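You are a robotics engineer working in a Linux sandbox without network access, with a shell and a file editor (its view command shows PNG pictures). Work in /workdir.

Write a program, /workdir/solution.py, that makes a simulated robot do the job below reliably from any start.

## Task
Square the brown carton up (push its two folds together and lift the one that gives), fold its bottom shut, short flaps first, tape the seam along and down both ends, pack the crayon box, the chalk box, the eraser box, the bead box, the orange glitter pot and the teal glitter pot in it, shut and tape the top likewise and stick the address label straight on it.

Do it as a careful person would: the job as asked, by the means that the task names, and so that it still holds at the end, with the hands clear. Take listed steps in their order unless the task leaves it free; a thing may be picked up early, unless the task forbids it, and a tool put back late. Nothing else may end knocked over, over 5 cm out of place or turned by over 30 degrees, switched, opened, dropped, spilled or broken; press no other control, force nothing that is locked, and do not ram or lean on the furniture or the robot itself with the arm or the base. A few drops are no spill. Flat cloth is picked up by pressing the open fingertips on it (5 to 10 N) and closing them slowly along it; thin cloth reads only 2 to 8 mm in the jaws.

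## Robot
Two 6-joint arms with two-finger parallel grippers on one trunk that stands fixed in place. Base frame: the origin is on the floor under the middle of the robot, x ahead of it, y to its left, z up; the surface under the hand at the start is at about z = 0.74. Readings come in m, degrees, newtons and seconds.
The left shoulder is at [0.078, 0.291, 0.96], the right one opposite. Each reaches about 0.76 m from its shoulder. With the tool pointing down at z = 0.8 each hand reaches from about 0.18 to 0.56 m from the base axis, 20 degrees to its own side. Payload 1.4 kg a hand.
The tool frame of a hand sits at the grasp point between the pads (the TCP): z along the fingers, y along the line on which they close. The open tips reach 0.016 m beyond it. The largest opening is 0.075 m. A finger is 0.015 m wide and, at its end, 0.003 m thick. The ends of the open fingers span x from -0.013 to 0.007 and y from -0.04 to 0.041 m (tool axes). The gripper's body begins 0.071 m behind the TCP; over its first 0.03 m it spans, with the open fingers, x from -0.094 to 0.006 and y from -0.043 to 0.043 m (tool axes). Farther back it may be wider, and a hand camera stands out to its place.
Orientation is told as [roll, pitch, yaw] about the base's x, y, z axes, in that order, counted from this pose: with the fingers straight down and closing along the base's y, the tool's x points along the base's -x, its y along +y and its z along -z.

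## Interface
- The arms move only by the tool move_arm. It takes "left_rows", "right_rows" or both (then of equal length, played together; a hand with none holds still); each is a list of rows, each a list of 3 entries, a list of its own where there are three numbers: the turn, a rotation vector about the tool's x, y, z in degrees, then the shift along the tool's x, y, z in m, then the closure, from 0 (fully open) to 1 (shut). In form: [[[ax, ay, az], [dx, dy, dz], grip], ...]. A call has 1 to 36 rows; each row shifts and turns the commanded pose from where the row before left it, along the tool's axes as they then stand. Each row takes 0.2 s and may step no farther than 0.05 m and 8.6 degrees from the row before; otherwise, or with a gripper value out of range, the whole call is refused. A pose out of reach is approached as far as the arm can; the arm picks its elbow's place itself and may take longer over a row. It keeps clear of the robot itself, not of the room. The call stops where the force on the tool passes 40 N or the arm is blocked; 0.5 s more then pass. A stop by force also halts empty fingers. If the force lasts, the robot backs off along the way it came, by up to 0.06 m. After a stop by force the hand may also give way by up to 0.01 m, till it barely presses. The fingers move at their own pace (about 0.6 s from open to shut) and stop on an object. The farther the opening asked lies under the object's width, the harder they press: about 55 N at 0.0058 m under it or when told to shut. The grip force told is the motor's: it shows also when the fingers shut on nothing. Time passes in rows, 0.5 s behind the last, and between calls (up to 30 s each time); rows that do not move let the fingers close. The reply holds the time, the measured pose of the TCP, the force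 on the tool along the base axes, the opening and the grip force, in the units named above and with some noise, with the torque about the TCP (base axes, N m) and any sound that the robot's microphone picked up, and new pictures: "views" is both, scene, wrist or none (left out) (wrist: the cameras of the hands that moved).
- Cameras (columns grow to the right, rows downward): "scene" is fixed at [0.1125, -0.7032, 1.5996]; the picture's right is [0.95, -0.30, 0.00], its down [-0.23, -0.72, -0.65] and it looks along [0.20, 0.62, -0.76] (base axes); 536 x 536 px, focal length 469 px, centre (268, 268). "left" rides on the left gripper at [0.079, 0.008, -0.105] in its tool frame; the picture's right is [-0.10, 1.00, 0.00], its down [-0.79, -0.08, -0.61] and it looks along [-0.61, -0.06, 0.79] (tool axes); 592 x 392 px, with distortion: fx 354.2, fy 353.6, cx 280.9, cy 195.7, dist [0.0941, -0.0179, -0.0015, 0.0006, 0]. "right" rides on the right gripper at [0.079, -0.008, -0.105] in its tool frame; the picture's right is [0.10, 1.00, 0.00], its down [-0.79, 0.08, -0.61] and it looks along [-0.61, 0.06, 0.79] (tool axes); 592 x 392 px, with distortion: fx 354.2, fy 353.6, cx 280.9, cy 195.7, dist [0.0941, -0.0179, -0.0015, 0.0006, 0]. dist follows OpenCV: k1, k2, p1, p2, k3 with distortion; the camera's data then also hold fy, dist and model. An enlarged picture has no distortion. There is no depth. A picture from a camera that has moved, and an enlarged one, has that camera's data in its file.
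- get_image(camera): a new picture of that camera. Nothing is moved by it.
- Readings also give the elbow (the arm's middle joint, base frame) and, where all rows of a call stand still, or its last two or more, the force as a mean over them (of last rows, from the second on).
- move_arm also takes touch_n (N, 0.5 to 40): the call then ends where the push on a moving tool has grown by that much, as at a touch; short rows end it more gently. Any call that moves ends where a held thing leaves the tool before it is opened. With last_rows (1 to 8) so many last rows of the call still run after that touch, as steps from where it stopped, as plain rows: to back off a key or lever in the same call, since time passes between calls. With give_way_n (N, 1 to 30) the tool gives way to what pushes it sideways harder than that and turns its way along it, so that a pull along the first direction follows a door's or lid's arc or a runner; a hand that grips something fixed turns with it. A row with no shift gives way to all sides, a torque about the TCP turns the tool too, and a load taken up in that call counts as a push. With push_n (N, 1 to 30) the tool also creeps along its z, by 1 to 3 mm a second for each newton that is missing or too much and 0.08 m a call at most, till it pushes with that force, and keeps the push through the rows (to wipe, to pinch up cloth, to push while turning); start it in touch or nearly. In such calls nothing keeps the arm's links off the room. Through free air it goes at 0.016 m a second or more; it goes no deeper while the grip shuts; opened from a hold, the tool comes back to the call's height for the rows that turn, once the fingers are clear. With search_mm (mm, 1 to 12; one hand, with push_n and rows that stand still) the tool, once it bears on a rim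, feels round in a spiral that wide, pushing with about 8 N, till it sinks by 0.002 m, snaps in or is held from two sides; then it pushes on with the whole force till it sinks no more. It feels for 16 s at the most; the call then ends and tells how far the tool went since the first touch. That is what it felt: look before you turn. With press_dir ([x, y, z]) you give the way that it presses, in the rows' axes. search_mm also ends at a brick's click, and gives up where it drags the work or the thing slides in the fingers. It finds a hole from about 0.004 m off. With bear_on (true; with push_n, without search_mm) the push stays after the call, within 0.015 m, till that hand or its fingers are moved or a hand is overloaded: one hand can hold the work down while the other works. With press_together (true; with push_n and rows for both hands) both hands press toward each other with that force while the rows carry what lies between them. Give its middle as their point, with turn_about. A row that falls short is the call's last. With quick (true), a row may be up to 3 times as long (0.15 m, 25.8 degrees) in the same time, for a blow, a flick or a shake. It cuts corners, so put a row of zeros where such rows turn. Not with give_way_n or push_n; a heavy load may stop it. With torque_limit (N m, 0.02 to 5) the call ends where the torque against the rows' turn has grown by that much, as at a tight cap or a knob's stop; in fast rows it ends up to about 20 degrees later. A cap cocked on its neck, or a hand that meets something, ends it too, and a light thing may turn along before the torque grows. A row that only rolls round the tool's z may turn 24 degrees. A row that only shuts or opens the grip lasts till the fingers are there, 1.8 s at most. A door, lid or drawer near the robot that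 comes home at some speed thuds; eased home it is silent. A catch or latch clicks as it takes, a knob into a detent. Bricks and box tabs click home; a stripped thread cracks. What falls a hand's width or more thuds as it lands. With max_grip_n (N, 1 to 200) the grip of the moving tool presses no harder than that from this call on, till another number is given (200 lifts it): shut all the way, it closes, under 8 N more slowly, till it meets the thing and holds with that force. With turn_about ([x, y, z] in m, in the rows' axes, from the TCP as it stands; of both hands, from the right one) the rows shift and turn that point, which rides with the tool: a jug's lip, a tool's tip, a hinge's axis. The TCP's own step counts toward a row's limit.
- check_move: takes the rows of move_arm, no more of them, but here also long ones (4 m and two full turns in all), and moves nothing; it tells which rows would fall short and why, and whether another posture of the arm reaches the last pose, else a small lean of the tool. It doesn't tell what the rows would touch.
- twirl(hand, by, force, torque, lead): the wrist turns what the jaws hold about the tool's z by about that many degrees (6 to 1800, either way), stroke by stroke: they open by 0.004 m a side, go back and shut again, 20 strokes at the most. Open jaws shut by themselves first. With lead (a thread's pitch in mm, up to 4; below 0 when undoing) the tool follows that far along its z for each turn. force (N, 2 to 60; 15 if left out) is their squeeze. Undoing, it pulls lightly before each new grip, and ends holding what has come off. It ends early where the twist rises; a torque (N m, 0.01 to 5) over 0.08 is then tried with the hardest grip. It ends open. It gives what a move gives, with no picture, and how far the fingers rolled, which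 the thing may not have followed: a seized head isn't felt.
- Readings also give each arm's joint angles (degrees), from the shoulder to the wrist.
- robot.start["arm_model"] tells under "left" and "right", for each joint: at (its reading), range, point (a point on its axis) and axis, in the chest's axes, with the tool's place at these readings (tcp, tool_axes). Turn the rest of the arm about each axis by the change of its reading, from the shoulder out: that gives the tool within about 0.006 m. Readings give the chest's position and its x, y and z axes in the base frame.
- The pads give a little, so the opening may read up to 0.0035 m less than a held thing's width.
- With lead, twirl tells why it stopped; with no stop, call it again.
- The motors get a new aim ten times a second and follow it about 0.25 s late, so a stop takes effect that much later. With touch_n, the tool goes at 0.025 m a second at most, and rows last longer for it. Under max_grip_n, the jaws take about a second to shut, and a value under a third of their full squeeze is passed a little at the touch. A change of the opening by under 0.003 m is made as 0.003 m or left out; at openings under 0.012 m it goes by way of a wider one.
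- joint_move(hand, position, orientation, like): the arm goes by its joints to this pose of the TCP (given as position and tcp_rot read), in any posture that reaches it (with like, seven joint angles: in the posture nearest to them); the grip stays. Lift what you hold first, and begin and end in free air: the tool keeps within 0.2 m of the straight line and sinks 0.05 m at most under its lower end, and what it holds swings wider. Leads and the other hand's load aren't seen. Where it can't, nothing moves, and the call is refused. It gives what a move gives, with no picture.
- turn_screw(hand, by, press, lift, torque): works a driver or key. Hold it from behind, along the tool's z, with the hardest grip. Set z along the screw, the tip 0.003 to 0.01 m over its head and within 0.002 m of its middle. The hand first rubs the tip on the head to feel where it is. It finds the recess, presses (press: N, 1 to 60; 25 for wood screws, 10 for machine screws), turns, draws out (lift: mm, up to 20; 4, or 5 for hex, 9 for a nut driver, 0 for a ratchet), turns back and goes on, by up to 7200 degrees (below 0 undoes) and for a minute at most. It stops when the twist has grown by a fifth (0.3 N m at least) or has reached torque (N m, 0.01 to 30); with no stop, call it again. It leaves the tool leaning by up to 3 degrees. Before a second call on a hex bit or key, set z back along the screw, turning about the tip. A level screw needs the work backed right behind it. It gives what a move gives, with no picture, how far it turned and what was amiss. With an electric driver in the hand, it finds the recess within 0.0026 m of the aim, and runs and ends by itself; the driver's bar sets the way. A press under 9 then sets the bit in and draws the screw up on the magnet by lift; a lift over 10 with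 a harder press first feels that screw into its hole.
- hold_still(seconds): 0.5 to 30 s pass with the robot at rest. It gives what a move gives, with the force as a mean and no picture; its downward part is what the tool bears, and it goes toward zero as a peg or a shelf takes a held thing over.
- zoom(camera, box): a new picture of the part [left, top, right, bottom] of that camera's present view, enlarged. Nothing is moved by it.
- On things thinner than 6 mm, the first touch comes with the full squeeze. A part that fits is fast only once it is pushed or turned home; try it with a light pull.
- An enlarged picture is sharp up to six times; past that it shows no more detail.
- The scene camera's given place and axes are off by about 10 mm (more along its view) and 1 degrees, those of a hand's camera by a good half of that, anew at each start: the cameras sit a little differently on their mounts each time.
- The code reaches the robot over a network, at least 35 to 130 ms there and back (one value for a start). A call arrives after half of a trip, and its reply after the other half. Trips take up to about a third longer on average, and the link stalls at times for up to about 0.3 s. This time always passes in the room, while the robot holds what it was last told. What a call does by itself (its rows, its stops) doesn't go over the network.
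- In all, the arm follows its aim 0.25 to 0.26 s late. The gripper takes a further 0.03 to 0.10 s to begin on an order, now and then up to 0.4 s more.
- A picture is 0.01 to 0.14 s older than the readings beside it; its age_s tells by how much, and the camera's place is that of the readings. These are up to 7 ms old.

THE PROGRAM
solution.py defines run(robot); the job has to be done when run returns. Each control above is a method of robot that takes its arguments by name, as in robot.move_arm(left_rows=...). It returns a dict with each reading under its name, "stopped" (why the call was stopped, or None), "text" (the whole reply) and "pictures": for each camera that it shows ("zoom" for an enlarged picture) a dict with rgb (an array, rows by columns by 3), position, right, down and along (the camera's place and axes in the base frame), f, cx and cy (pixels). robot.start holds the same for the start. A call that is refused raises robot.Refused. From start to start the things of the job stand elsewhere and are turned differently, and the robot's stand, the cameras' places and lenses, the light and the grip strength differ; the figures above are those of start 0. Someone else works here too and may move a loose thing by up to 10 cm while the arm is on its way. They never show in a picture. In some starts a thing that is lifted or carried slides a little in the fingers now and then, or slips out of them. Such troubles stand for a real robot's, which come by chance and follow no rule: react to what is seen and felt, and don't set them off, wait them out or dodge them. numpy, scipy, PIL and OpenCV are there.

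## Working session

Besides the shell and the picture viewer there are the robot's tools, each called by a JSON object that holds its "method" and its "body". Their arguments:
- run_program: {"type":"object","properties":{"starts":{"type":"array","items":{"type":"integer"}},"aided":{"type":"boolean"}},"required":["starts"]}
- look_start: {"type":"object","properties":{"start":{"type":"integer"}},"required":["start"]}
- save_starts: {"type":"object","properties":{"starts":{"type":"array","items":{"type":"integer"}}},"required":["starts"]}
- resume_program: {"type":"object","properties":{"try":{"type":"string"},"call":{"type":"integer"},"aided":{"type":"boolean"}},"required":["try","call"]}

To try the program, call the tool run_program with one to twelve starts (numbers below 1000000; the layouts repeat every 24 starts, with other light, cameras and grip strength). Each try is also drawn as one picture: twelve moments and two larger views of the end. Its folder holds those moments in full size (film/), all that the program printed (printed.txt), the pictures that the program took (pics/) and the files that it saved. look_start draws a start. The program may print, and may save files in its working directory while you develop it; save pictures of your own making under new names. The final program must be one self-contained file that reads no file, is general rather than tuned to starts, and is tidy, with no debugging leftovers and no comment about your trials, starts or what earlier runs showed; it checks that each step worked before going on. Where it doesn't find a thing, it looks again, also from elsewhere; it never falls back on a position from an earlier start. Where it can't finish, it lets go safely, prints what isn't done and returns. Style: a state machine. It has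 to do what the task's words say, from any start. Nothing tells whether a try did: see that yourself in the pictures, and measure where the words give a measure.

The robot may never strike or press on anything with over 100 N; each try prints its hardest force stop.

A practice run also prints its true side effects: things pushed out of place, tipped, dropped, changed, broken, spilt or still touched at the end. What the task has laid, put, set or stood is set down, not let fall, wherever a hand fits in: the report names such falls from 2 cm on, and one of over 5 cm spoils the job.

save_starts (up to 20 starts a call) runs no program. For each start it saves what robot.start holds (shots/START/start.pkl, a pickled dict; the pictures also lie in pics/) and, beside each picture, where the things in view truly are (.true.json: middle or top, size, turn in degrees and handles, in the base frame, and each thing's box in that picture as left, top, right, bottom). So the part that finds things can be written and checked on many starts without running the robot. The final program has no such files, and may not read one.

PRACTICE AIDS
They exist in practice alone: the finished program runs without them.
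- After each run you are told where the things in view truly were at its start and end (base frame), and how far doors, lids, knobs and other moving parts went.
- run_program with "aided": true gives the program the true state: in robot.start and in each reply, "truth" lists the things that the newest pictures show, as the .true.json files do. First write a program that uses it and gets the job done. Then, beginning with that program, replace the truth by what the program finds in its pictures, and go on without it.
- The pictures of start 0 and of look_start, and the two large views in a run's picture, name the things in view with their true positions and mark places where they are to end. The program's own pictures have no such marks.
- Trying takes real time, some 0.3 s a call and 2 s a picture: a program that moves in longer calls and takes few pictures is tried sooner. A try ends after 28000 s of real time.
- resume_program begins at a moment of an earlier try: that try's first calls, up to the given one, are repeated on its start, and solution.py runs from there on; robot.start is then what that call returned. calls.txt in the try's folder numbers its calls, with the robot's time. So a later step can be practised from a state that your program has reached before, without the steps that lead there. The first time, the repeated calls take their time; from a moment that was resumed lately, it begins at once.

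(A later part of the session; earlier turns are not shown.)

```bash
cd /workdir; cat src/g7_see.py
```

```text
# ---------------------------------------------------------------- finding things
#
# A thing is found by painting its outline over a picture and moving it until it covers its own colours.

def tint(own, otherwise=0.3):
    """Evidence for a thing in each pixel: 1 for its own colour, -1 for the table's."""
    return lambda rgb: np.where(own(rgb), 1, np.where(is_table(rgb), -1, otherwise)).astype(np.float32)


def hued(hues, saturations, values=(45, 999)):
    return lambda rgb: coloured(rgb, hues, saturations, values)


def is_bright_green(rgb):
    return coloured(rgb, (105, 160), (.28, 1)) & (rgb[..., 1] - (rgb[..., 0] + rgb[..., 2]) / 2 > 41)


def is_white(rgb):
    return coloured(rgb, (0, 360), (0, .2), (135, 999)) & ~is_table(rgb)


def drum(x, y, radius, low, high):
    return np.array([vec(x + radius * cos(a), y + radius * sin(a), z) for a in range(0, 360, 20) for z in (low, high)])


def brick(low, high, frame=BASE):
    return corners_of(block(frame, low, high))


# A look has layers, each a tint and the convex parts that have it, and the ways that the thing may be turned.
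Look = namedtuple("Look", "layers yaws")
COLOURS = {"crayon box": hued((41, 70), (.38, 1)), "chalk box": is_bright_green,
           "eraser box": hued((250, 285), (.25, 1)), "bead box": hued((318, 352), (.14, .6)),
           "orange glitter pot": hued((14, 35), (.57, 1), (150, 999)), "teal glitter pot": hued((174, 196), (.42, 1))}
CARD_FACE = Pose(np.zeros(3), rot(Y, 25))
LOOKS = {name: Look([(tint(COLOURS[name]), [drum(0, 0, good.size[0] / 2, 0, good.size[2]) if is_round(good) else rim(good)])],
                    [0] if is_round(good) else range(0, 180, 10)) for name, good in GOODS.items()}
LOOKS["gun"] = Look([(tint(hued((348, 372), (.42, 1)), -.6),
                      [drum(.032, .009, .034, .052, .056), brick((-.153, -.028, .013), (-.028, -.006, .045))])], range(0, 360, 8))
LOOKS["feeder"] = Look([(tint(hued((190, 260), (.08, .6), (10, 130)), 0), [brick((-.031, -.058, 0), (.083, .058, .072))]),
                        (tint(is_white, -.6), [brick((*-LABEL / 2, .075), (*LABEL / 2, .075))])], range(0, 360, 10))
LOOKS["card"] = Look([(tint(is_white, .5), [brick((0, -.21, 0), (.003, .21, .297), CARD_FACE)])], range(-40, 41, 10))
BOARD = tint(hued((14, 50), (.24, .9), (25, 999)), -.1)

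Fit = namedtuple("Fit", "found own contrast seen")
UNSEEN = Fit(None, 0.0, 0.0, 0.0)


class View:
    """A picture redrawn round a point, as evidence for the layers of a look."""

    SIZE = 200

    def __init__(self, camera, middle, radius, tints):
        away = middle - camera.pose.p
        self.pose = Pose(camera.pose.p, axes(away, x=camera.pose.R[:, 0]))
        self.f = self.SIZE / 2 * np.sqrt(max(dot(away, away) / radius ** 2 - 1, .7))
        across = (np.arange(self.SIZE) - (self.SIZE - 1) / 2) / self.f
        spots = self.pose @ np.stack(np.broadcast_arrays(across, across[:, None], 1.0), -1)
        self.rgb, self.seen = camera.colours(spots)
        self.evidence = [test(self.rgb) * self.seen for test in tints]

    def project(self, points):
        local = self.pose.local(points)
        return local[..., :2] * (self.f / np.maximum(local[..., 2:], .02)) + (self.SIZE - 1) / 2

    def masks(self, layers):
        picture = np.zeros((self.SIZE, self.SIZE), np.uint8)
        for number, parts in enumerate(layers, 1):
            for part in parts:
                cv2.fillConvexPoly(picture, cv2.convexHull((16 * self.project(part) + .5).astype(np.int32)), number, shift=4)
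        return [(picture == number + 1).view(np.uint8) for number in range(len(layers))]

    def score(self, layers):
        return sum(cv2.mean(evidence, mask)[0] * cv2.countNonZero(mask)
                   for evidence, mask in zip(self.evidence, self.masks(layers)))

    def evidence_round(self, layers):
        """For the last layer: the evidence within its outline and round it, and how much of it is seen."""
        mask = self.masks(layers)[-1]
        ring = cv2.dilate(mask, np.ones((17, 17), np.uint8)) > cv2.dilate(mask, np.ones((5, 5), np.uint8))
        within = self.evidence[-1][(mask > 0) & self.seen]
        return within, self.evidence[-1][ring & self.seen], len(within) / max(mask.sum(), 1)


def judged(views, found, layers):
    within, ring, seen = zip(*(view.evidence_round(layers) for view in views))
    within, ring = np.concatenate(within), np.concatenate(ring)
    if min(len(within), len(ring)) < 20:
        return UNSEEN
    return Fit(found, (within == 1).mean(), within.mean() - ring.mean(), sum(seen))


def search(score, spread, rounds=20):
    """The numbers with the highest score, sought at random in a cloud that narrows round the best ones."""
    random, size = np.random.default_rng(0), 12 + 4 * len(spread)
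    weights = np.log(size // 4 + .5) - np.log(np.arange(1, size // 4 + 1))
    weights /= weights.sum()
    best, cloud = np.zeros(len(spread)), np.diag(np.square(spread) + 1e-14)
    for _ in range(rounds):
        steps = random.normal(size=(size, len(spread))) @ np.linalg.cholesky(cloud).T
        good = steps[np.argsort([-score(best + step) for step in steps])[:len(weights)]]
        best, cloud = best + weights @ good, .5 * cloud + .5 * good.T @ (good * weights[:, None])
    return best


def layers_at(look, place):
    return [[place @ part for part in parts] for _, parts in look.layers]


def views_of(cameras, points, margin, tints):
    middle = (points.min(0) + points.max(0)) / 2
    return [View(camera, middle, np.linalg.norm(points - middle, axis=1).max() + margin, tints) for camera in cameras]


def locate(cameras, look, place, spread=.01, turns=(0,)):
    """Where a thing lies that is near a place, turned from it by about one of these angles."""
    anchor = place @ look.layers[0][1][0].mean(0)
    starts = [place.turned(rot(Z, turn), anchor) for turn in turns]
    points = np.vstack([part for start in starts for parts in layers_at(look, start) for part in parts])
    views = views_of(cameras, points, .01 + 2 * spread, [test for test, _ in look.layers])

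    def score(place):
        return sum(view.score(layers_at(look, place)) for view in views)

    def varied(x):
        return start.turned(rot(Z, x[2]), anchor).shifted(vec(x[0], x[1], 0))

    start = max(starts, key=score)
    found = varied(search(lambda x: score(varied(x)), (spread, spread, 8.0 * (len(look.yaws) > 1))))
    return judged(views, found, layers_at(look, found))


def spot(camera, look):
    """The likeliest place of a thing anywhere in a picture."""
    test, (part, *_) = look.layers[0]
    anchor, step = part.mean(0), .002
    size = np.sqrt(part[:, :2].var(0).mean())
    points = grid((.1, -.75), (1.05, .75), step, TABLE + (part[:, 2].max() + anchor[2]) / 2)
    colours, seen = camera.colours(points)
    own = cv2.resize(((test(colours) == 1) & seen).astype(np.float32), None, fx=.5, fy=.5, interpolation=cv2.INTER_AREA)
    points = points[:2 * own.shape[0]:2, :2 * own.shape[1]:2]
    density = cv2.GaussianBlur(own, (0, 0), .35 * size / step) - cv2.GaussianBlur(own, (0, 0), size / step)
    fits = []
    for _ in range(3):
        at = points[np.unravel_index(density.argmax(), density.shape)]
        density[np.linalg.norm(points - at, axis=-1) < 2 * size] = 0
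        fit = locate([camera], look, level(*(at - anchor)[:2], TABLE, 0), size / 3, look.yaws)
        fits.append(fit if fit is UNSEEN else locate([camera], look, fit.found, size / 6, (0, 90)[:1 + (len(look.yaws) == 18)]))
    return max(fits, key=lambda fit: fit.own * fit.contrast * min(fit.seen / .4, 1))


def table_top(camera):
    """The corners of what a picture shows of the table."""
    points = grid((.1, -.9), (1.3, .9), .005, TABLE)
    colours, seen = camera.colours(points)
    pieces, _ = ndimage.label(ndimage.binary_opening(is_table(colours) & seen, iterations=3))
    sizes = np.bincount(pieces.ravel())
    green = points[(pieces > 0) & (sizes[pieces] > 400)][:, :2]
    return cv2.convexHull(green.astype(np.float32))[:, 0]


def grounded(carton):
    return carton._replace(pose=carton.pose.shifted((TABLE - panel_corners(carton)[..., 2].min()) * Z))


def panel_corners(carton):
    return np.array([corners_of(panel) for panel in carton.panels])


def open_edges(carton, eye):
    """Points on the edges of the upper flaps and on the corners of the walls, their directions,
    which of them lie on a cut edge that shows the board's flutes, and which are in sight."""
    panels = carton.panels
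    frames, halves = stack([panel.pose for panel in panels]), np.array([panel.half for panel in panels])
    along = np.linspace(-.85, .85, 6)
    spots = vec(*[(0, t, 1) for t in np.linspace(-.9, .9, 20)], *[(0, s, t) for s in (1, -1) for t in along])
    points = frames.p[:8, None] + np.einsum("nij,nkj->nki", frames.R[:8], spots * halves[:8, None])
    directions = np.where(spots[:, 2:] == 1, frames.R[:8, None, :, 1], frames.R[:8, None, :, 2])
    points, directions = points.reshape(-1, 3), directions.reshape(-1, 3)
    start, end = (np.einsum("nji,nkj->nki", frames.R, p - frames.p[:, None]) for p in (points, eye[None]))
    part = start[..., :1] / (start[..., :1] - end[..., :1] + 1e-9)
    crossed = (np.abs(start + part * (end - start))[..., 1:] < halves[:, None, 1:]).all(-1)
    cut = np.outer(np.arange(8) > 3, spots[:, 2] == 1).ravel()
    return points, directions, cut, ~(crossed & (np.abs(start[..., 0]) > .005) & (part[..., 0] > 0)).any(0)


def locate_carton(cameras, carton, spread=.012, turn=6.0, shear=0.0, bend=(6.0,) * 4):
    """The carton as it stands or lies, from a guess and how far its place, corner and upper flaps may be off."""
    views = views_of(cameras, panel_corners(carton).reshape(-1, 3), .015 + 2 * spread, [BOARD])
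    slopes = [np.dstack(np.gradient(cv2.GaussianBlur(np.log(view.rgb.sum(-1) + 30), (0, 0), .9))[::-1]) * view.seen[..., None]
              for view in views]
    spreads = vec(spread, spread, turn, shear, *bend)

    def varied(x):
        pose = carton.pose.turned(rot(Z, x[2]), carton.pose.p).shifted(vec(x[0], x[1], 0))
        return grounded(Carton(pose, carton.corner + x[3], tuple(np.clip(carton.upper + x[4:], -40, 100)), carton.lower))

    def score(x, sharp=0.0):
        guess = varied(x)
        total = sum(view.score([panel_corners(guess)]) for view in views) - 12 * np.sum(np.log1p((x / (spreads + 1e-6)) ** 2 / 2))
        for view, slope in zip(views, slopes) if sharp else ():
            points, directions, cut, shown = open_edges(guess, view.pose.p)
            pixels = view.project(points)
            along = unit(view.project(points + .01 * directions) - pixels)
            there = cv2.remap(slope, pixels[None].astype(np.float32), None, cv2.INTER_LINEAR)[0]
            step, flutes = np.abs(dot(there, along[:, ::-1] * vec(-1, 1))), np.abs(dot(there, along)) * cut
            total += sharp * (np.minimum(step / .06, 1) + 1.5 * np.minimum(flutes / .04, 1)) @ shown
        return total

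    x = search(score, spreads, 16)
    for _ in range(3):
        before = x
        for side in np.argsort(bend)[::-1][:np.count_nonzero(bend)]:
            x = max((x + (angle - carton.upper[side] - x[4 + side]) * np.eye(8)[4 + side] for angle in np.arange(-25, 101, 2.5)),
                    key=lambda x: score(x, 6))
        settled = np.abs(x - before).max() < 12
        fine = np.minimum(spreads, vec(.002, .002, 1, 1.5, 3, 3, 3, 3) * (1 if settled else 4))
        x = x + search(lambda step: score(x + step, 6), fine, 12)
        if settled:
            break
    return judged(views, varied(x), [panel_corners(varied(x))])


def is_sure(fit, seen=.5):
    return fit.own > .15 and fit.contrast > .8 and fit.seen > seen


def outline_of(name, place):
    """The block that the arms keep away from."""
    if name in GOODS:
        return solid(GOODS[name], place)
    return {"gun": block(place, (-.155, -.065, 0), (.155, .065, .06)), "feeder": feeder_under(place.shifted(.075 * Z)),
            "card": block(place @ CARD_FACE, (0, -.21, 0), (.15, .21, .3))}[name]


class Eyes:
    """Knows where the things lie, and looks for them again when asked."""

    LOOKOUTS = (("left", .45, .35), ("right", .45, -.35), ("left", .6, .15), ("right", .6, -.1), ("left", .35, .1))

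    def __init__(self, body):
        self.body, self.places, self.table = body, {}, None

    def on_table(self, points):
        """How far points lie within the table's edges."""
        return inside(self.table, points)

    def note(self, name, place):
        self.places[name], self.body.things[name] = place, outline_of(name, place)
        return place

    def beside_carton(self, name, camera):
        """The picture, with what the carton may hide of one of the goods marked as unseen."""
        carton = self.body.things.get("carton")
        if name in GOODS and isinstance(carton, Carton):
            camera = camera.placed(camera.pose)
            camera.clear = camera.clear.copy()
            points = panel_corners(carton).reshape(-1, 3)
            if camera.pose.local(points)[:, 2].min() > .03:
                cv2.fillConvexPoly(camera.clear, cv2.convexHull(camera.project(points).astype(np.int32)), 0)
        return camera

    def overviews(self):
        """Pictures of the table: from the scene camera, and then from hands that are free to look round."""
        body = self.body
        body.park(*body.idle)
        camera = body.overview()
        if self.table is None:
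            self.table = table_top(camera)
        yield camera.confine(self.table)
        for hand, x, y in self.LOOKOUTS:
            if hand in body.idle:
                camera = body.view(hand, vec(x, y, TABLE), .4)
                body.park(hand)
                yield camera.confine(self.table)

    def seek(self, *names):
        """Look for things all over the table; give the names of those that were not found."""
        missing = list(names)
        for camera in self.overviews():
            for name in list(missing):
                fit = spot(self.beside_carton(name, camera), LOOKS[name]); seen(name, fit, [camera])
                if is_sure(fit, .4):
                    self.note(name, fit.found)
                    missing.remove(name)
            if not missing:
                break
        return missing

    def find(self, name):
        if self.seek(name):
            raise Trouble(f"the {name} is not to be seen")
        return self.places[name]

    def confirm(self, name, hand):
        """Whether a hand's camera, or else the scene camera, shows the thing about where it was; notes just where."""
        was, cameras = self.places[name], [self.body.picture(hand)]
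        if name in GOODS:
            cameras.append(self.beside_carton(name, self.body.look(was.p, .12)))
        fit = locate(cameras, LOOKS[name], was, .006); seen(name, fit, cameras)
        if is_sure(fit, .2):
            return near(self.note(name, fit.found), was, .012, 8)
        self.find(name)
        return False

    def flat(self, guess=None):
        """The frame of the flat carton: near a guess, or anywhere on the table."""
        body = self.body
        flat = guess and flat_from_edges([body.look(guess.p, .28)], guess)
        for camera in () if flat else self.overviews():
            flat = spot_flat(camera)
            close = flat and (body.look(flat.p, .28) if near(camera.pose, body.scene.pose, .1, 10) else camera)
            flat = flat and facing_of_flat(close, flat)
            flat = flat and (flat_from_edges([close], flat) or flat)
            if flat:
                break
        if not flat:
            raise Trouble("the flat carton is not to be seen")
        body.things["carton"] = moved(FLAT, flat); seen("flat", flat, [])
        return flat

    def glance(self, guess, hand, **doubt):
        """The carton as the scene camera and a hand's camera show it just now; the guess if they do not."""
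        cameras = [self.body.picture(hand), self.body.look(guess.pose.p + .03 * Z, .26)]
        fit = locate_carton(cameras, guess, spread=.008, turn=3, **doubt); seen("carton", fit, cameras, guess, doubt)
        self.body.things["carton"] = fit.found if fit.own > .84 and fit.contrast > 1.4 else guess
        return self.body.things["carton"]

    def carton(self, guess, views=1, **doubt):
        """The carton as it is now, from a guess and at least so many views; None if it is not like that."""
        body = self.body
        points = panel_corners(guess).reshape(-1, 3)
        body.things["carton"] = guess
        body.unblock(points)
        cameras = [body.look(points.mean(0), .26)]
        for hand in [None] + body.idle[::-1]:
            if hand:
                cameras.append(body.view(hand, guess.pose.p, .38, guess.pose.R @ vec(-SIDE[hand], 0, 1)))
                body.park(hand)
            if len(cameras) < min(views, 1 + len(body.idle)):
                continue
            fit = locate_carton(cameras, guess, **doubt); seen("carton", fit, cameras, guess, doubt)
            if fit.own > .84 and fit.contrast > 1.55 and fit.seen > .55:
                body.things["carton"] = fit.found
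                return fit.found
        return None
```

```bash
cd /workdir; cat dev/off.py; cat src/*.py > tmp/lib.py; cat > dev/t51.py <<'E'
from t50 import *
job,body=load('/workdir/runs/104_start14/ck_0285_turn.pkl')
print(job.carton.pose.p, job.carton.pose.yaw, {k:(ints(1000*getattr(v,'hull',v).pose.p)) for k,v in body.things.items()})
work=standing(.47,-.05,-38,lower=SHUT)
def poses(end, opt, parts=(0,.25,.5,.75,1)):
    bend,lean,side,skew,along=opt; out=[]
    for t in parts:
        g=end.toward(level(*work.pose.p[:2],TABLE,work.pose.yaw),t)
        C=work._replace(pose=g@Pose(np.zeros(3),rot(Y,-90*(1-t)))); C=grounded(C); C=C._replace(pose=C.pose.shifted(.02*(0<t<1)*Z))
        F=C.flap_frame(FAR,1,-np.interp(t,[0,1],[bend,lean]))
        out.append(F@Pose(vec(0,along,.048),axes(sin(skew)*Y-cos(skew)*Z,y=side*X)))
        if t==0: out.append(out[0].shifted(.06*C.pose.R[:,2]-.008*Z))
    return out
opts=[(b,l,s,k,0) for b in (0,15,25,35,45) for l in (-15,0,15) for s in (1,-1) for k in range(-60,61,15)]
for hand in HANDS[::-1]:
  for yaw in (-38,-20):
    for x,y in ((.43,0),(.47,-.05),(.51,-.08),(.55,-.11),(.47,.03),(.52,0)):
        end=level(x,y,TABLE,yaw)
        r=body.easiest(hand,[poses(end,o) for o in opts],[TABLE_TOP],width=.02)
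        b=np.argmin(crowding(r[:,None],12)+[1.5*o[0] for o in opts])
        print(hand,yaw,x,y,opts[b],ints(body.ease(hand,stack(poses(end,opts[b])),[TABLE_TOP],width=.02)))
E
cd dev; OMP_NUM_THREADS=1 python3 t51.py
```

```text
import sys,json,glob,pickle; sys.path.insert(0,'/workdir/tmp')
from lib import *
np.set_printoptions(precision=3, suppress=True, linewidth=200)
class FakeRobot:
    def __init__(s,n=12): s.start=pickle.load(open('/workdir/shots/%d/start.pkl'%n,'rb'))
def fake_body():
    b=Body(FakeRobot())
    for h,a in b.arms.items(): a.q=a.aim=a.angles(PARK[h])
    return b
def truth(n):
    T={}
    for f in sorted(glob.glob('/workdir/shots/%d/pics/*.true.json'%n)):
        j=json.load(open(f))
        for t in (j['things'] if isinstance(j,dict) else j): T[t['name']]=t
    return T
def log(*a): print(*a)
def ints(v): return '(' + ','.join('%d' % round(x) for x in v) + ')'
import lib; lib.log=log
def why(b,h,poses,obstacles=(),width=None):
    out=[]
    for P in poses:
        q=b.arms[h].angles(P); m,r=b.arms[h].balls(q[None],width); s='j%s:%.0f'%(ints(q),room_in_joints(q))
        if len(obstacles):
            d=np.array([distance_to(o,m[0])-r for o in obstacles]); k=np.unravel_index(d.argmin(),d.shape); s+=' o%d b%d %.0f'%(k[0],k[1],1000*d.min())
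        out.append(s)
    print('   ',' | '.join(out))
lib.ints=ints; lib.dbg=lib.arms=lambda *a,**k: None
EDGE={0:.18,1:.25,2:.20,3:.26,4:.33,5:.31,6:.30,7:.29,8:.27,9:.26,10:.27,11:.34,12:.24,13:.20,14:.30,15:.31,16:.22,17:.38,18:.31,19:.19,20:.30,21:.30,22:.2,23:.21}
def work_spot_of(n):
    x=float(np.clip(.47,EDGE[n]+.125,max(EDGE[n]+.30,.45))); return x,-.05-.5*max(x-.47,0),-38
def flat_truth(T):
    if 'brown carton' in T: t=T['brown carton']; return level(*t['centre'][:2],TABLE,t['yaw'])@level(.0732,0,0,0)
    t=T['brown carton back wall']; return level(*t['centre'][:2],TABLE,heading(t['axis'])+90)@level(-.0765,0,0,0)
[ 0.46  -0.047  0.861] -34.96682970572566 {'card': '(888,-11,844)', 'carton': '(460,-47,825)', 'feeder': '(603,-401,777)', 'crayon box': '(392,357,750)', 'chalk box': '(510,395,752)', 'eraser box': '(646,282,754)', 'bead box': '(661,488,755)', 'orange glitter pot': '(605,379,761)', 'teal glitter pot': '(453,507,761)', 'gun': '(318,-482,770)'}
right -38 0.43 0 (15, -15, 1, -60, 0) (32,24,48,49,48,46)
right -38 0.47 -0.05 (15, -15, 1, -60, 0) (31,32,46,49,47,46)
right -38 0.51 -0.08 (0, -15, 1, -45, 0) (13,14,39,44,41,39)
right -38 0.55 -0.11 (0, -15, 1, -45, 0) (13,12,44,44,40,39)
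right -38 0.47 0.03 (15, -15, 1, -60, 0) (36,28,47,46,46,46)
right -38 0.52 0 (0, -15, 1, -60, 0) (18,18,47,47,46,46)
right -20 0.43 0 (15, -15, 1, -60, 0) (26,13,41,50,47,46)
right -20 0.47 -0.05 (15, -15, 1, -60, 0) (23,20,40,50,46,46)
right -20 0.51 -0.08 (15, -15, 1, -60, 0) (24,19,42,49,46,46)
right -20 0.55 -0.11 (0, -15, 1, -15, 0) (14,11,27,30,20,17)
right -20 0.47 0.03 (15, -15, 1, -60, 0) (29,28,49,47,45,46)
right -20 0.52 0 (0, -15, 1, -30, 0) (19,8,34,35,30,30)
left -38 0.43 0 (15, -15, -1, 15, 0) (15,3,29,29,14,-30)
left -38 0.47 -0.05 (0, -15, -1, 15, 0) (-2,-15,29,29,16,-30)
left -38 0.51 -0.08 (0, -15, -1, 15, 0) (5,-7,29,29,12,-30)
left -38 0.55 -0.11 (0, -15, -1, 15, 0) (12,1,28,29,7,-30)
left -38 0.47 0.03 (0, -15, -1, 15, 0) (-10,-27,26,27,19,-30)
left -38 0.52 0 (0, -15, -1, 15, 0) (-1,-13,26,26,15,-30)
left -20 0.43 0 (0, -15, -1, 15, 0) (-6,-17,36,36,20,-30)
left -20 0.47 -0.05 (0, -15, -1, 15, 0) (3,-6,36,37,16,-30)
left -20 0.51 -0.08 (0, -15, -1, 15, 0) (9,1,35,33,12,-30)
left -20 0.55 -0.11 (0, -15, -1, 15, 0) (16,7,35,29,7,-30)
left -20 0.47 0.03 (0, -15, -1, 15, 0) (-7,-20,33,34,19,-30)
left -20 0.52 0 (0, -15, -1, 15, 0) (1,-9,33,34,15,-30)
```

```bash
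cd /workdir; for r in 108 109 110 111 112 113; do echo "== $r"; grep -v '^==' runs/${r}_start14/log.txt | cut -c1-150 | head -26; done 2>/dev/null | head -130
```

```text
== 108
  attitudes (17,17,15,18,15) (-15,-85,-50) (17,-94,-31)
  attitudes (18,21,29,21,21) (48,82,-31) (48,82,-31)
#293 t566 0 l (446,59,861) e(-6,-2,-10) r(1,2,0) f(-6,-9,0) w0 F15 L(-10,9,-9) | r (364,-77,873) e(8,-1,1) r(0,-2,-2) f(7,11,-1) w0 F14 L(18,-9,-27)
   #294 0  Kb:90 Fb:90 Lb:90 Kw:92 Lw:88 in (461,-38,901) -28.0
   gap 159 in carton (-64,78,0) (-69,-80,12) turn -0 y (49,87,0)
#295 t567 15 l (432,68,894) e(-8,-1,-19) r(2,1,-1) f(-7,-6,3) w0 F14 L(-10,9,10) | r (356,-67,934) e(12,1,21) r(2,-5,-1) f(7,13,-4) w0 F11 L(-10,-9,10
   #296 15  Kb:90 Fb:90 Lb:90 Kw:92 Lw:88 in (457,-26,931) -28.0
   gap 160 in carton (-63,79,4) (-69,-81,13) turn 12 y (45,87,-19)
#297 t569 32 l (420,77,927) e(-7,-1,-18) r(2,2,-1) f(-6,-6,3) w0 F12 L(-10,9,10) | r (341,-57,967) e(10,2,22) r(2,-6,0) f(8,14,-5) w0 F11 L(-10,-9,10)
   #298 32  Kb:90 Fb:90 Lb:90 Kw:92 Lw:88 in (443,-23,944) -33.0
   gap 160 in carton (-64,79,6) (-70,-81,11) turn 28 y (48,85,-21)
#299 t570 44 l (411,84,946) e(-6,-2,-15) r(1,2,-1) f(-6,-6,3) w0 F14 L(-10,9,10) | r (331,-50,982) e(10,2,21) r(2,-5,-1) f(8,14,-4) w0 F11 L(-10,-9,10
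   #300 44  Kb:90 Fb:90 Lb:90 Kw:92 Lw:88 in (428,-18,941) -37.0
   gap 160 in carton (-64,79,9) (-71,-81,11) turn 44 y (48,86,-18)
#301 t571 54 l (404,89,960) e(-5,-2,-15) r(1,2,-1) f(-6,-6,2) w0 F12 L(-10,9,10) | r (323,-45,991) e(10,1,17) r(2,-4,-1) f(8,14,-4) w0 F10 L(-10,-9,10
   #302 54  Kb:90 Fb:90 Lb:90 Kw:92 Lw:88 in (421,-14,952) -37.0
   gap 160 in carton (-65,79,8) (-71,-81,10) turn 45 y (49,86,-16)
#303 t573 54.1 l (403,90,960) e(-6,-1,-14) r(2,2,-1) f(-5,-6,2) w0 F12 L(-10,9,10) | r (323,-46,989) e(10,1,15) r(2,-3,-1) f(7,13,-3) w0 F10 L(-10,-9,
   #304 54.1  Kb:90 Fb:90 Lb:90 Kw:92 Lw:88 in (421,-13,951) -36.0
   gap 160 in carton (-65,79,8) (-70,-81,10) turn 45 y (49,86,-15)
#305 t574 66 l (412,77,955) e(-15,-1,-8) r(1,4,-2) f(0,-11,3) w0 F14 L(-10,9,-10) | r (342,-66,959) e(11,-7,-3) r(-1,-1,-3) f(4,9,1) w0 F13 L(10,-9,-1
   #306 66  Kb:90 Fb:90 Lb:90 Kw:92 Lw:88 in (483,-34,885) -15.0
   gap 160 in carton (-97,79,-47) (-106,-81,-56) turn 75 y (37,93,1)
#307 t576 78 l (420,29,958) e(-41,-24,23) r(-5,7,-7) f(3,-5,0) w0 F5 L(10,9,-10) | r (380,-74,961) e(14,9,26) r(2,-6,0) f(0,-1,1) w0 F4 L(10,-9,-10)
   #308 78  Kb:90 Fb:90 Lb:90 Lt:4 Kw:92 Lw:88 in (515,-39,851) 76.0
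   gap 111 in carton (-108,47,-69) (-113,-63,-84) turn 90 y (24,97,2)
== 109
  attitudes (17,17,15,18,15) (-15,-85,-50) (17,-94,-31)
  attitudes (18,21,29,21,21) (48,82,-31) (48,82,-31)
#295 t568 32 l (420,76,933) e(-6,-2,-12) r(1,2,-1) f(-3,-3,1) w0 F8 L(-10,9,10) | r (336,-58,954) e(6,0,9) r(1,-3,-1) f(5,10,-3) w0 F7 L(-10,-9,10)
   gap 160 in carton (-60,79,14) (-69,-80,10) turn 27 y (47,87,-12)
#297 t569 44 l (413,82,955) e(-4,-3,-6) r(0,1,-1) f(-4,-2,1) w0 F9 L(-10,9,10) | r (328,-53,969) e(7,-1,8) r(1,-2,-1) f(6,12,-4) w0 F7 L(-10,-9,10)
   gap 160 in carton (-62,79,18) (-66,-81,7) turn 48 y (48,87,-11)
#299 t570 still l (405,88,966) e(-3,-3,-8) r(0,2,-1) f(-4,-2,1) w0 F9 L(-10,9,10) | r (318,-46,979) e(4,0,5) r(1,-2,-1) f(5,10,-3) w0 F7 L(-10,-9,10)
   gap 161 in carton (-65,79,19) (-61,-81,7) turn 75 y (49,87,-12)
#301 t573 still l (404,88,966) e(-4,-3,-8) r(0,2,-1) f(-3,-3,1) w0 F10 L(-10,9,10) | r (318,-47,977) e(5,0,3) r(0,-1,-1) f(4,8,-2) w0 F6 L(-10,-9,10)
   gap 161 in carton (-73,79,23) (-61,-80,6) turn 74 y (47,87,-17)
#303 t575 still l (404,88,966) e(-5,-2,-8) r(0,2,-1) f(-3,-3,1) w0 F9 L(-10,9,10) | r (318,-47,978) e(5,0,4) r(0,-1,-1) f(4,8,-2) w0 F8 L(-10,-9,10)
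   gap 161 in carton (-73,79,23) (-61,-80,6) turn 74 y (46,87,-17)
#305 t577 still l (404,89,966) e(-5,-2,-8) r(0,2,-1) f(-3,-3,1) w0 F9 L(-10,9,10) | r (318,-46,978) e(5,0,4) r(0,-1,-1) f(4,9,-2) w0 F7 L(-10,-9,10)
   gap 161 in carton (-73,79,23) (-61,-80,6) turn 74 y (46,87,-17)
#308 t580 up l (405,89,985) e(-3,-2,-10) r(1,2,-1) f(-3,-3,1) w0 F4 L(-10,-9,10) | r (319,-46,1001) e(6,0,7) r(1,-3,-1) f(3,6,-2) w0 F5 L(-10,-9,10)
   gap 161 in carton (-72,80,23) (-63,-80,7) turn 73 y (47,86,-19)
#310 t582 fwd l (410,69,997) e(-15,-10,3) r(0,3,-2) f(-2,-1,1) w0 F8 L(10,-9,10) | r (337,-57,999) e(7,0,5) r(0,-2,-1) f(-1,0,1) w0 F4 L(10,-9,10)
   gap 146 in carton (-106,80,-112) (-93,-57,-159) turn 111 y (18,98,2)
Traceback (most recent call last):
  File "solution.py", line 2983, in run
    experiment(job, job.body)
    ~~~~~~~~~~^^^^^^^^^^^^^^^
  File "solution.py", line 3014, in experiment
    turn_over(body, job.carton); snap('end')
    ~~~~~~~~~^^^^^^^^^^^^^^^^^^
  File "solution.py", line 1779, in turn_over
== 110
  grip crayon box True Grip(turn=0, along=np.float64(0.026), height=np.float64(0.007), tilt=38, skew=0, lean=0) 34
   #289 crayon box (392,356) 41 o0.34 c1.15 s0.36 err (-5,-1) 0
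#298 t565 shut l (412,373,746) e(2,0,-1) r(0,-1,0) f(4,1,-6) w52 F3 L(17,-7,-25)
#299 t567 taken l (414,372,825) e(3,-1,-2) r(0,-1,0) f(-4,-2,5) w52 F4 L(-10,-9,10) | r (126,-604,931) e(-6,-2,-3) r(0,1,0) f(0,1,1) w50 F5 L(-10,9,10
#300 t568 carried l (463,375,829) e(2,2,2) r(0,-1,0) f(-3,-2,4) w52 F5 L(10,-9,10)
#301 t569 carried l (357,371,821) e(-4,-2,-6) r(0,2,0) f(3,2,-4) w52 F5 L(-10,9,-10)
#302 t571 carried l (407,425,826) e(-4,2,0) r(0,1,1) f(3,1,-3) w52 F5 L(10,-9,-10)
#303 t572 carried l (415,372,826) e(4,-1,-1) r(-1,0,-1) f(-5,-2,8) w52 F5 L(-10,9,10)
  aside [0.41 0.36 0.74] 10 (24,39,24)
  attitudes (17,17,15,18,15) (-15,-85,-50) (17,-94,-31)
  attitudes (18,21,29,21,21) (48,82,-31) (48,82,-31)
#325 t610 32 l (422,75,940) e(-5,-4,-5) r(0,2,-1) f(-3,-3,1) w0 F10 L(-10,9,10) | r (337,-61,951) e(7,-2,6) r(1,-3,-1) f(5,9,-4) w0 F8 L(-10,-9,10)
   gap 160 in carton (-73,79,25) (-80,-80,16) turn 22 y (48,87,-10)
#327 t611 44 l (412,81,956) e(-5,-4,-5) r(0,2,-1) f(-3,-2,1) w0 F9 L(-10,9,10) | r (327,-55,965) e(6,-3,4) r(0,-2,-1) f(6,12,-4) w0 F7 L(-10,-9,10)
   gap 160 in carton (-75,79,28) (-79,-81,14) turn 30 y (47,87,-12)
#329 t613 still l (402,88,969) e(-6,-3,-5) r(0,2,-1) f(-3,-3,1) w0 F11 L(-10,9,10) | r (319,-48,979) e(5,-2,5) r(0,-2,-1) f(5,10,-3) w0 F7 L(-10,-9,10
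   gap 161 in carton (-76,79,28) (-77,-81,13) turn 42 y (46,88,-13)
#331 t614 up l (404,89,992) e(-5,-2,-2) r(0,2,-1) f(-2,-4,1) w0 F4 L(-10,-9,10) | r (319,-48,1000) e(6,-2,6) r(1,-2,-2) f(2,4,-1) w0 F5 L(-10,-9,10)
   gap 161 in carton (-97,79,27) (-77,-80,14) turn 82 y (47,86,-18)
#333 t615 fwd l (408,68,1003) e(-17,-12,9) r(-1,4,-2) f(0,-2,0) w0 F8 L(10,-9,10) | r (331,-55,998) e(2,2,4) r(0,-2,-1) f(-2,-5,3) w0 F4 L(10,-9,10)
   gap 145 in carton (-153,82,-70) (-150,-55,-20) turn 90 y (79,61,2)
Traceback (most recent call last):
  File "solution.py", line 2983, in run
    experiment(job, job.body)
    ~~~~~~~~~~^^^^^^^^^^^^^^^
  File "solution.py", line 3019, in experiment
== 111
  attitudes (17,17,15,18,15) (-15,-85,-50) (17,-94,-31)
  attitudes (18,21,29,21,21) (48,82,-31) (48,82,-31)
0 gap 159.4 (-73,79,3) (-78,-80,11) turn -0 y (49,87,0) strain (20,-13,2,24,-23,7) (11,-1,-19,-29,11,10) q (120,513,746,502,289,26) (141,177,1558,-609
44 gap 160.2 (-73,79,23) (-78,-80,15) turn 32 y (48,87,-11) strain (12,-26,21,23,-24,4) (9,-8,-20,2,13,12) q (99,386,757,675,292,-35) (223,-142,1545,-
still gap 160.2 (-74,79,24) (-76,-81,13) turn 46 y (48,87,-11) strain (11,-25,18,24,-22,5) (11,-7,-21,-1,12,12) q (94,362,767,700,291,-48) (242,-182,1
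0 gap 160.1 (-75,79,25) (-75,-81,15) turn 46 y (47,87,-12) strain (17,1,-7,24,-22,20) (3,10,-19,-5,-8,-2) q (94,363,765,700,291,-45) (237,-178,1533,-2
1 gap 160.7 (-76,79,27) (-76,-81,14) turn 47 y (47,88,-9) strain (19,6,-9,24,-22,19) (2,8,-19,-6,-6,-8) q (94,364,758,700,291,-37) (231,-168,1530,-268
2 gap 160.9 (-79,79,28) (-76,-81,14) turn 48 y (49,87,-7) strain (19,12,-9,25,-23,17) (-1,8,-22,-5,-9,-7) q (96,363,749,700,292,-31) (227,-163,1530,-2
3 gap 161.3 (-80,79,29) (-75,-82,14) turn 49 y (49,87,-6) strain (18,13,-7,23,-24,16) (0,10,-24,-6,-9,-8) q (99,367,738,703,292,-27) (220,-161,1529,-2
4 gap 161.2 (-86,79,21) (-92,-82,7) turn 54 y (46,89,1) strain (17,12,-4,23,-24,13) (-1,11,-27,-4,-9,-8) q (102,375,725,704,292,-20) (215,-157,1528,-2
  #316 t580 move_arm !!  heard: thud
5 gap 144.0 (252,46,-194) (239,-97,-188) turn 180 y (60,80,0) strain (3,12,-7,12,-11,8) (-4,9,-22,-2,-11,-10) q (118,380,719,716,279,-11) (212,-151,15
Traceback (most recent call last):
  File "solution.py", line 2983, in run
    experiment(job, job.body)
    ~~~~~~~~~~^^^^^^^^^^^^^^^
  File "solution.py", line 3015, in experiment
    turn_over(body, job.carton); snap('end')
    ~~~~~~~~~^^^^^^^^^^^^^^^^^^
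  File "solution.py", line 1779, in turn_over
    body.move(left[k], right[k], speed=.08); dbg(angles[k])
                                             ~~~^^^^^^^^^^^
  File "solution.py", line 3012, in dbg
    b.move(b.left.aimed.shifted(.003 * x), b.right.aimed.shifted(.003 * x), speed=.08); show(k)
                                                                                        ~~~~^^^
  File "solution.py", line 3003, in show
== 112
  attitudes (18,18) (-15,-85,-50) (-15,-85,-50)
left off normal 38 normal in tool (-45,-42,79)
  attitudes (20,38) (37,64,-67) (37,64,-67)
right off normal 42 normal in tool (-67,-9,74)
      f7 gap 161.6 (-7,78,10) (-4,-83,7) z 861 turn -0 y (59,80,0)
      up gap 161.0 (-4,79,34) (-4,-82,30) z 861 turn -0 y (58,81,0)
     fwd gap 160.2 (0,78,45) (4,-82,35) z 861 turn -0 y (60,80,0)
    back gap 160.3 (-1,78,45) (-5,-82,36) z 861 turn -0 y (56,83,0)
    down gap 161.9 (0,78,45) (-6,-82,18) z 861 turn -0 y (56,83,0)
     off gap 213.0 (-4,105,22) (-10,-107,14) z 861 turn 0 y (56,83,0)
  attitudes (17,17) (-15,-85,-50) (-15,-85,-50)
left off normal 38 normal in tool (46,41,79)
  attitudes (27,29) (48,82,-31) (48,82,-31)
right off normal 18 normal in tool (-31,-7,95)
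      f7 gap 161.3 (-4,81,-3) (-2,-80,11) z 861 turn 0 y (56,83,0)
      up gap 161.0 (0,81,27) (0,-80,31) z 861 turn -0 y (57,82,0)
     fwd gap 159.1 (5,80,41) (5,-79,34) z 861 turn -0 y (56,83,0)
    back gap 159.4 (6,80,41) (0,-79,31) z 861 turn 0 y (51,86,0)
    down gap 160.6 (6,79,41) (-1,-79,16) z 861 turn -0 y (51,86,0)
     off gap 213.1 (8,110,25) (-6,-102,10) z 861 turn -0 y (51,86,0)
  attitudes (18,18) (-15,-85,-50) (-15,-85,-50)
```

```bash
cd /workdir; grep -v '^==' runs/113_start14/log.txt | cut -c1-150 | head -34;  grep -v '^==' runs/112_start14/log.txt | cut -c1-150 | tail -n +21 | head -24
```

```text
left normal in tool (14,-60,79) 14 lead (-27,-60,75)
right normal in tool (-9,50,86) 35 lead (-4,50,87)
      f7 gap 115.5 (-17,55,50) (-10,-60,57) z 861 turn -0 y (55,84,0)
      up gap 114.2 (-11,55,71) (-10,-59,73) z 861 turn 0 y (53,85,1)
     fwd gap 78.8 (7,25,88) (14,-53,92) z 861 turn -0 y (53,85,0)
    back gap 77.9 (1,24,85) (14,-52,90) z 861 turn 0 y (51,86,0)
    down gap 76.7 (1,23,85) (14,-52,86) z 861 turn 0 y (50,86,0)
     off gap 162.8 (9,46,81) (6,-110,36) z 869 turn 0 y (53,84,-11)
left normal in tool (10,-59,80) 15 lead (-30,-59,75)
right normal in tool (-4,50,87) 38 lead (-2,50,87)
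      f5 gap 115.7 (-12,55,57) (-2,-60,65) z 861 turn -0 y (51,86,0)
      up gap 93.1 (-13,39,88) (0,-52,101) z 861 turn 0 y (51,86,0)
     fwd gap 88.2 (11,34,88) (23,-51,105) z 861 turn 0 y (51,86,0)
    back gap 91.2 (4,34,84) (14,-56,95) z 861 turn 0 y (48,88,0)
    down gap 89.2 (3,34,84) (16,-54,86) z 861 turn 0 y (47,88,0)
     off gap 162.6 (3,34,80) (9,-124,41) z 869 turn 0 y (53,84,-11)
left normal in tool (2,-72,69) 10 lead (-25,-72,64)
right normal in tool (2,-72,69) 12 lead (25,72,64)
      f6 gap 105.6 (-14,50,45) (6,-53,59) z 861 turn 0 y (52,86,0)
      up gap 105.8 (-15,54,50) (5,-49,54) z 886 turn 2 y (55,82,14)
Traceback (most recent call last):
  File "solution.py", line 2983, in run
    experiment(job, job.body)
    ~~~~~~~~~~^^^^^^^^^^^^^^^
  File "solution.py", line 3021, in experiment
    body.move(P['left'].shifted(d), P['right'].shifted(d), speed=.06); show(name)
    ~~~~~~~~~^^^^^^^^^^^^^^^^^^^^^^^^^^^^^^^^^^^^^^^^^^^^^^^^^^^^^^^^
  File "solution.py", line 672, in move
    raise Trouble(f"the {hand} arm cannot reach")
<run_path>.Trouble: the left arm cannot reach

end #340 t615 wall 70 ['pack the crayon box', 'pack the chalk box', 'pack the eraser box', 'pack the bead box', 'pack the orange glitter pot', 'pack t
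  attitudes (18,18) (-15,-85,-50) (-15,-85,-50)
left off normal 36 normal in tool (-47,-35,81)
  attitudes (27,29) (48,82,-31) (48,82,-31)
right off normal 18 normal in tool (-31,-1,95)
     f12 gap 157.8 (-3,78,9) (-1,-79,13) z 861 turn 0 y (51,86,0)
      up gap 157.7 (1,79,22) (-3,-78,15) z 876 turn -1 y (41,89,-19)
     fwd gap 156.5 (0,79,23) (-1,-77,17) z 881 turn -2 y (34,92,-18)
    back gap 156.9 (-3,81,12) (-2,-76,18) z 880 turn -0 y (20,94,-29)
    down gap 157.8 (-2,81,1) (0,-76,19) z 876 turn -0 y (13,96,-25)
     off gap 215.4 (23,110,18) (-15,-102,10) z 861 turn 0 y (36,93,0)
  attitudes (21,29) (15,-85,-50) (15,-85,-50)
left off normal 42 normal in tool (-43,-51,74)
  attitudes (22,32) (66,56,-50) (66,56,-50)
right off normal 41 normal in tool (-44,49,76)
     f12 gap 159.3 (-3,79,5) (-5,-81,9) z 861 turn 0 y (36,93,0)
      up gap 158.7 (-2,81,8) (-5,-78,10) z 885 turn 2 y (21,94,-26)
     fwd gap 157.9 (-6,80,16) (-4,-78,10) z 884 turn 2 y (18,94,-28)
    back gap 158.1 (-9,82,8) (-4,-76,11) z 889 turn 2 y (7,95,-31)
    down gap 157.9 (-9,82,7) (-5,-76,12) z 878 turn 0 y (2,95,-30)
     off gap 213.4 (14,110,17) (-12,-101,15) z 861 turn 0 y (23,97,0)
end #365 t650 wall 114 ['pack the crayon box', 'pack the chalk box', 'pack the eraser box', 'pack the bead box', 'pack the orange glitter pot', 'pack 
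```

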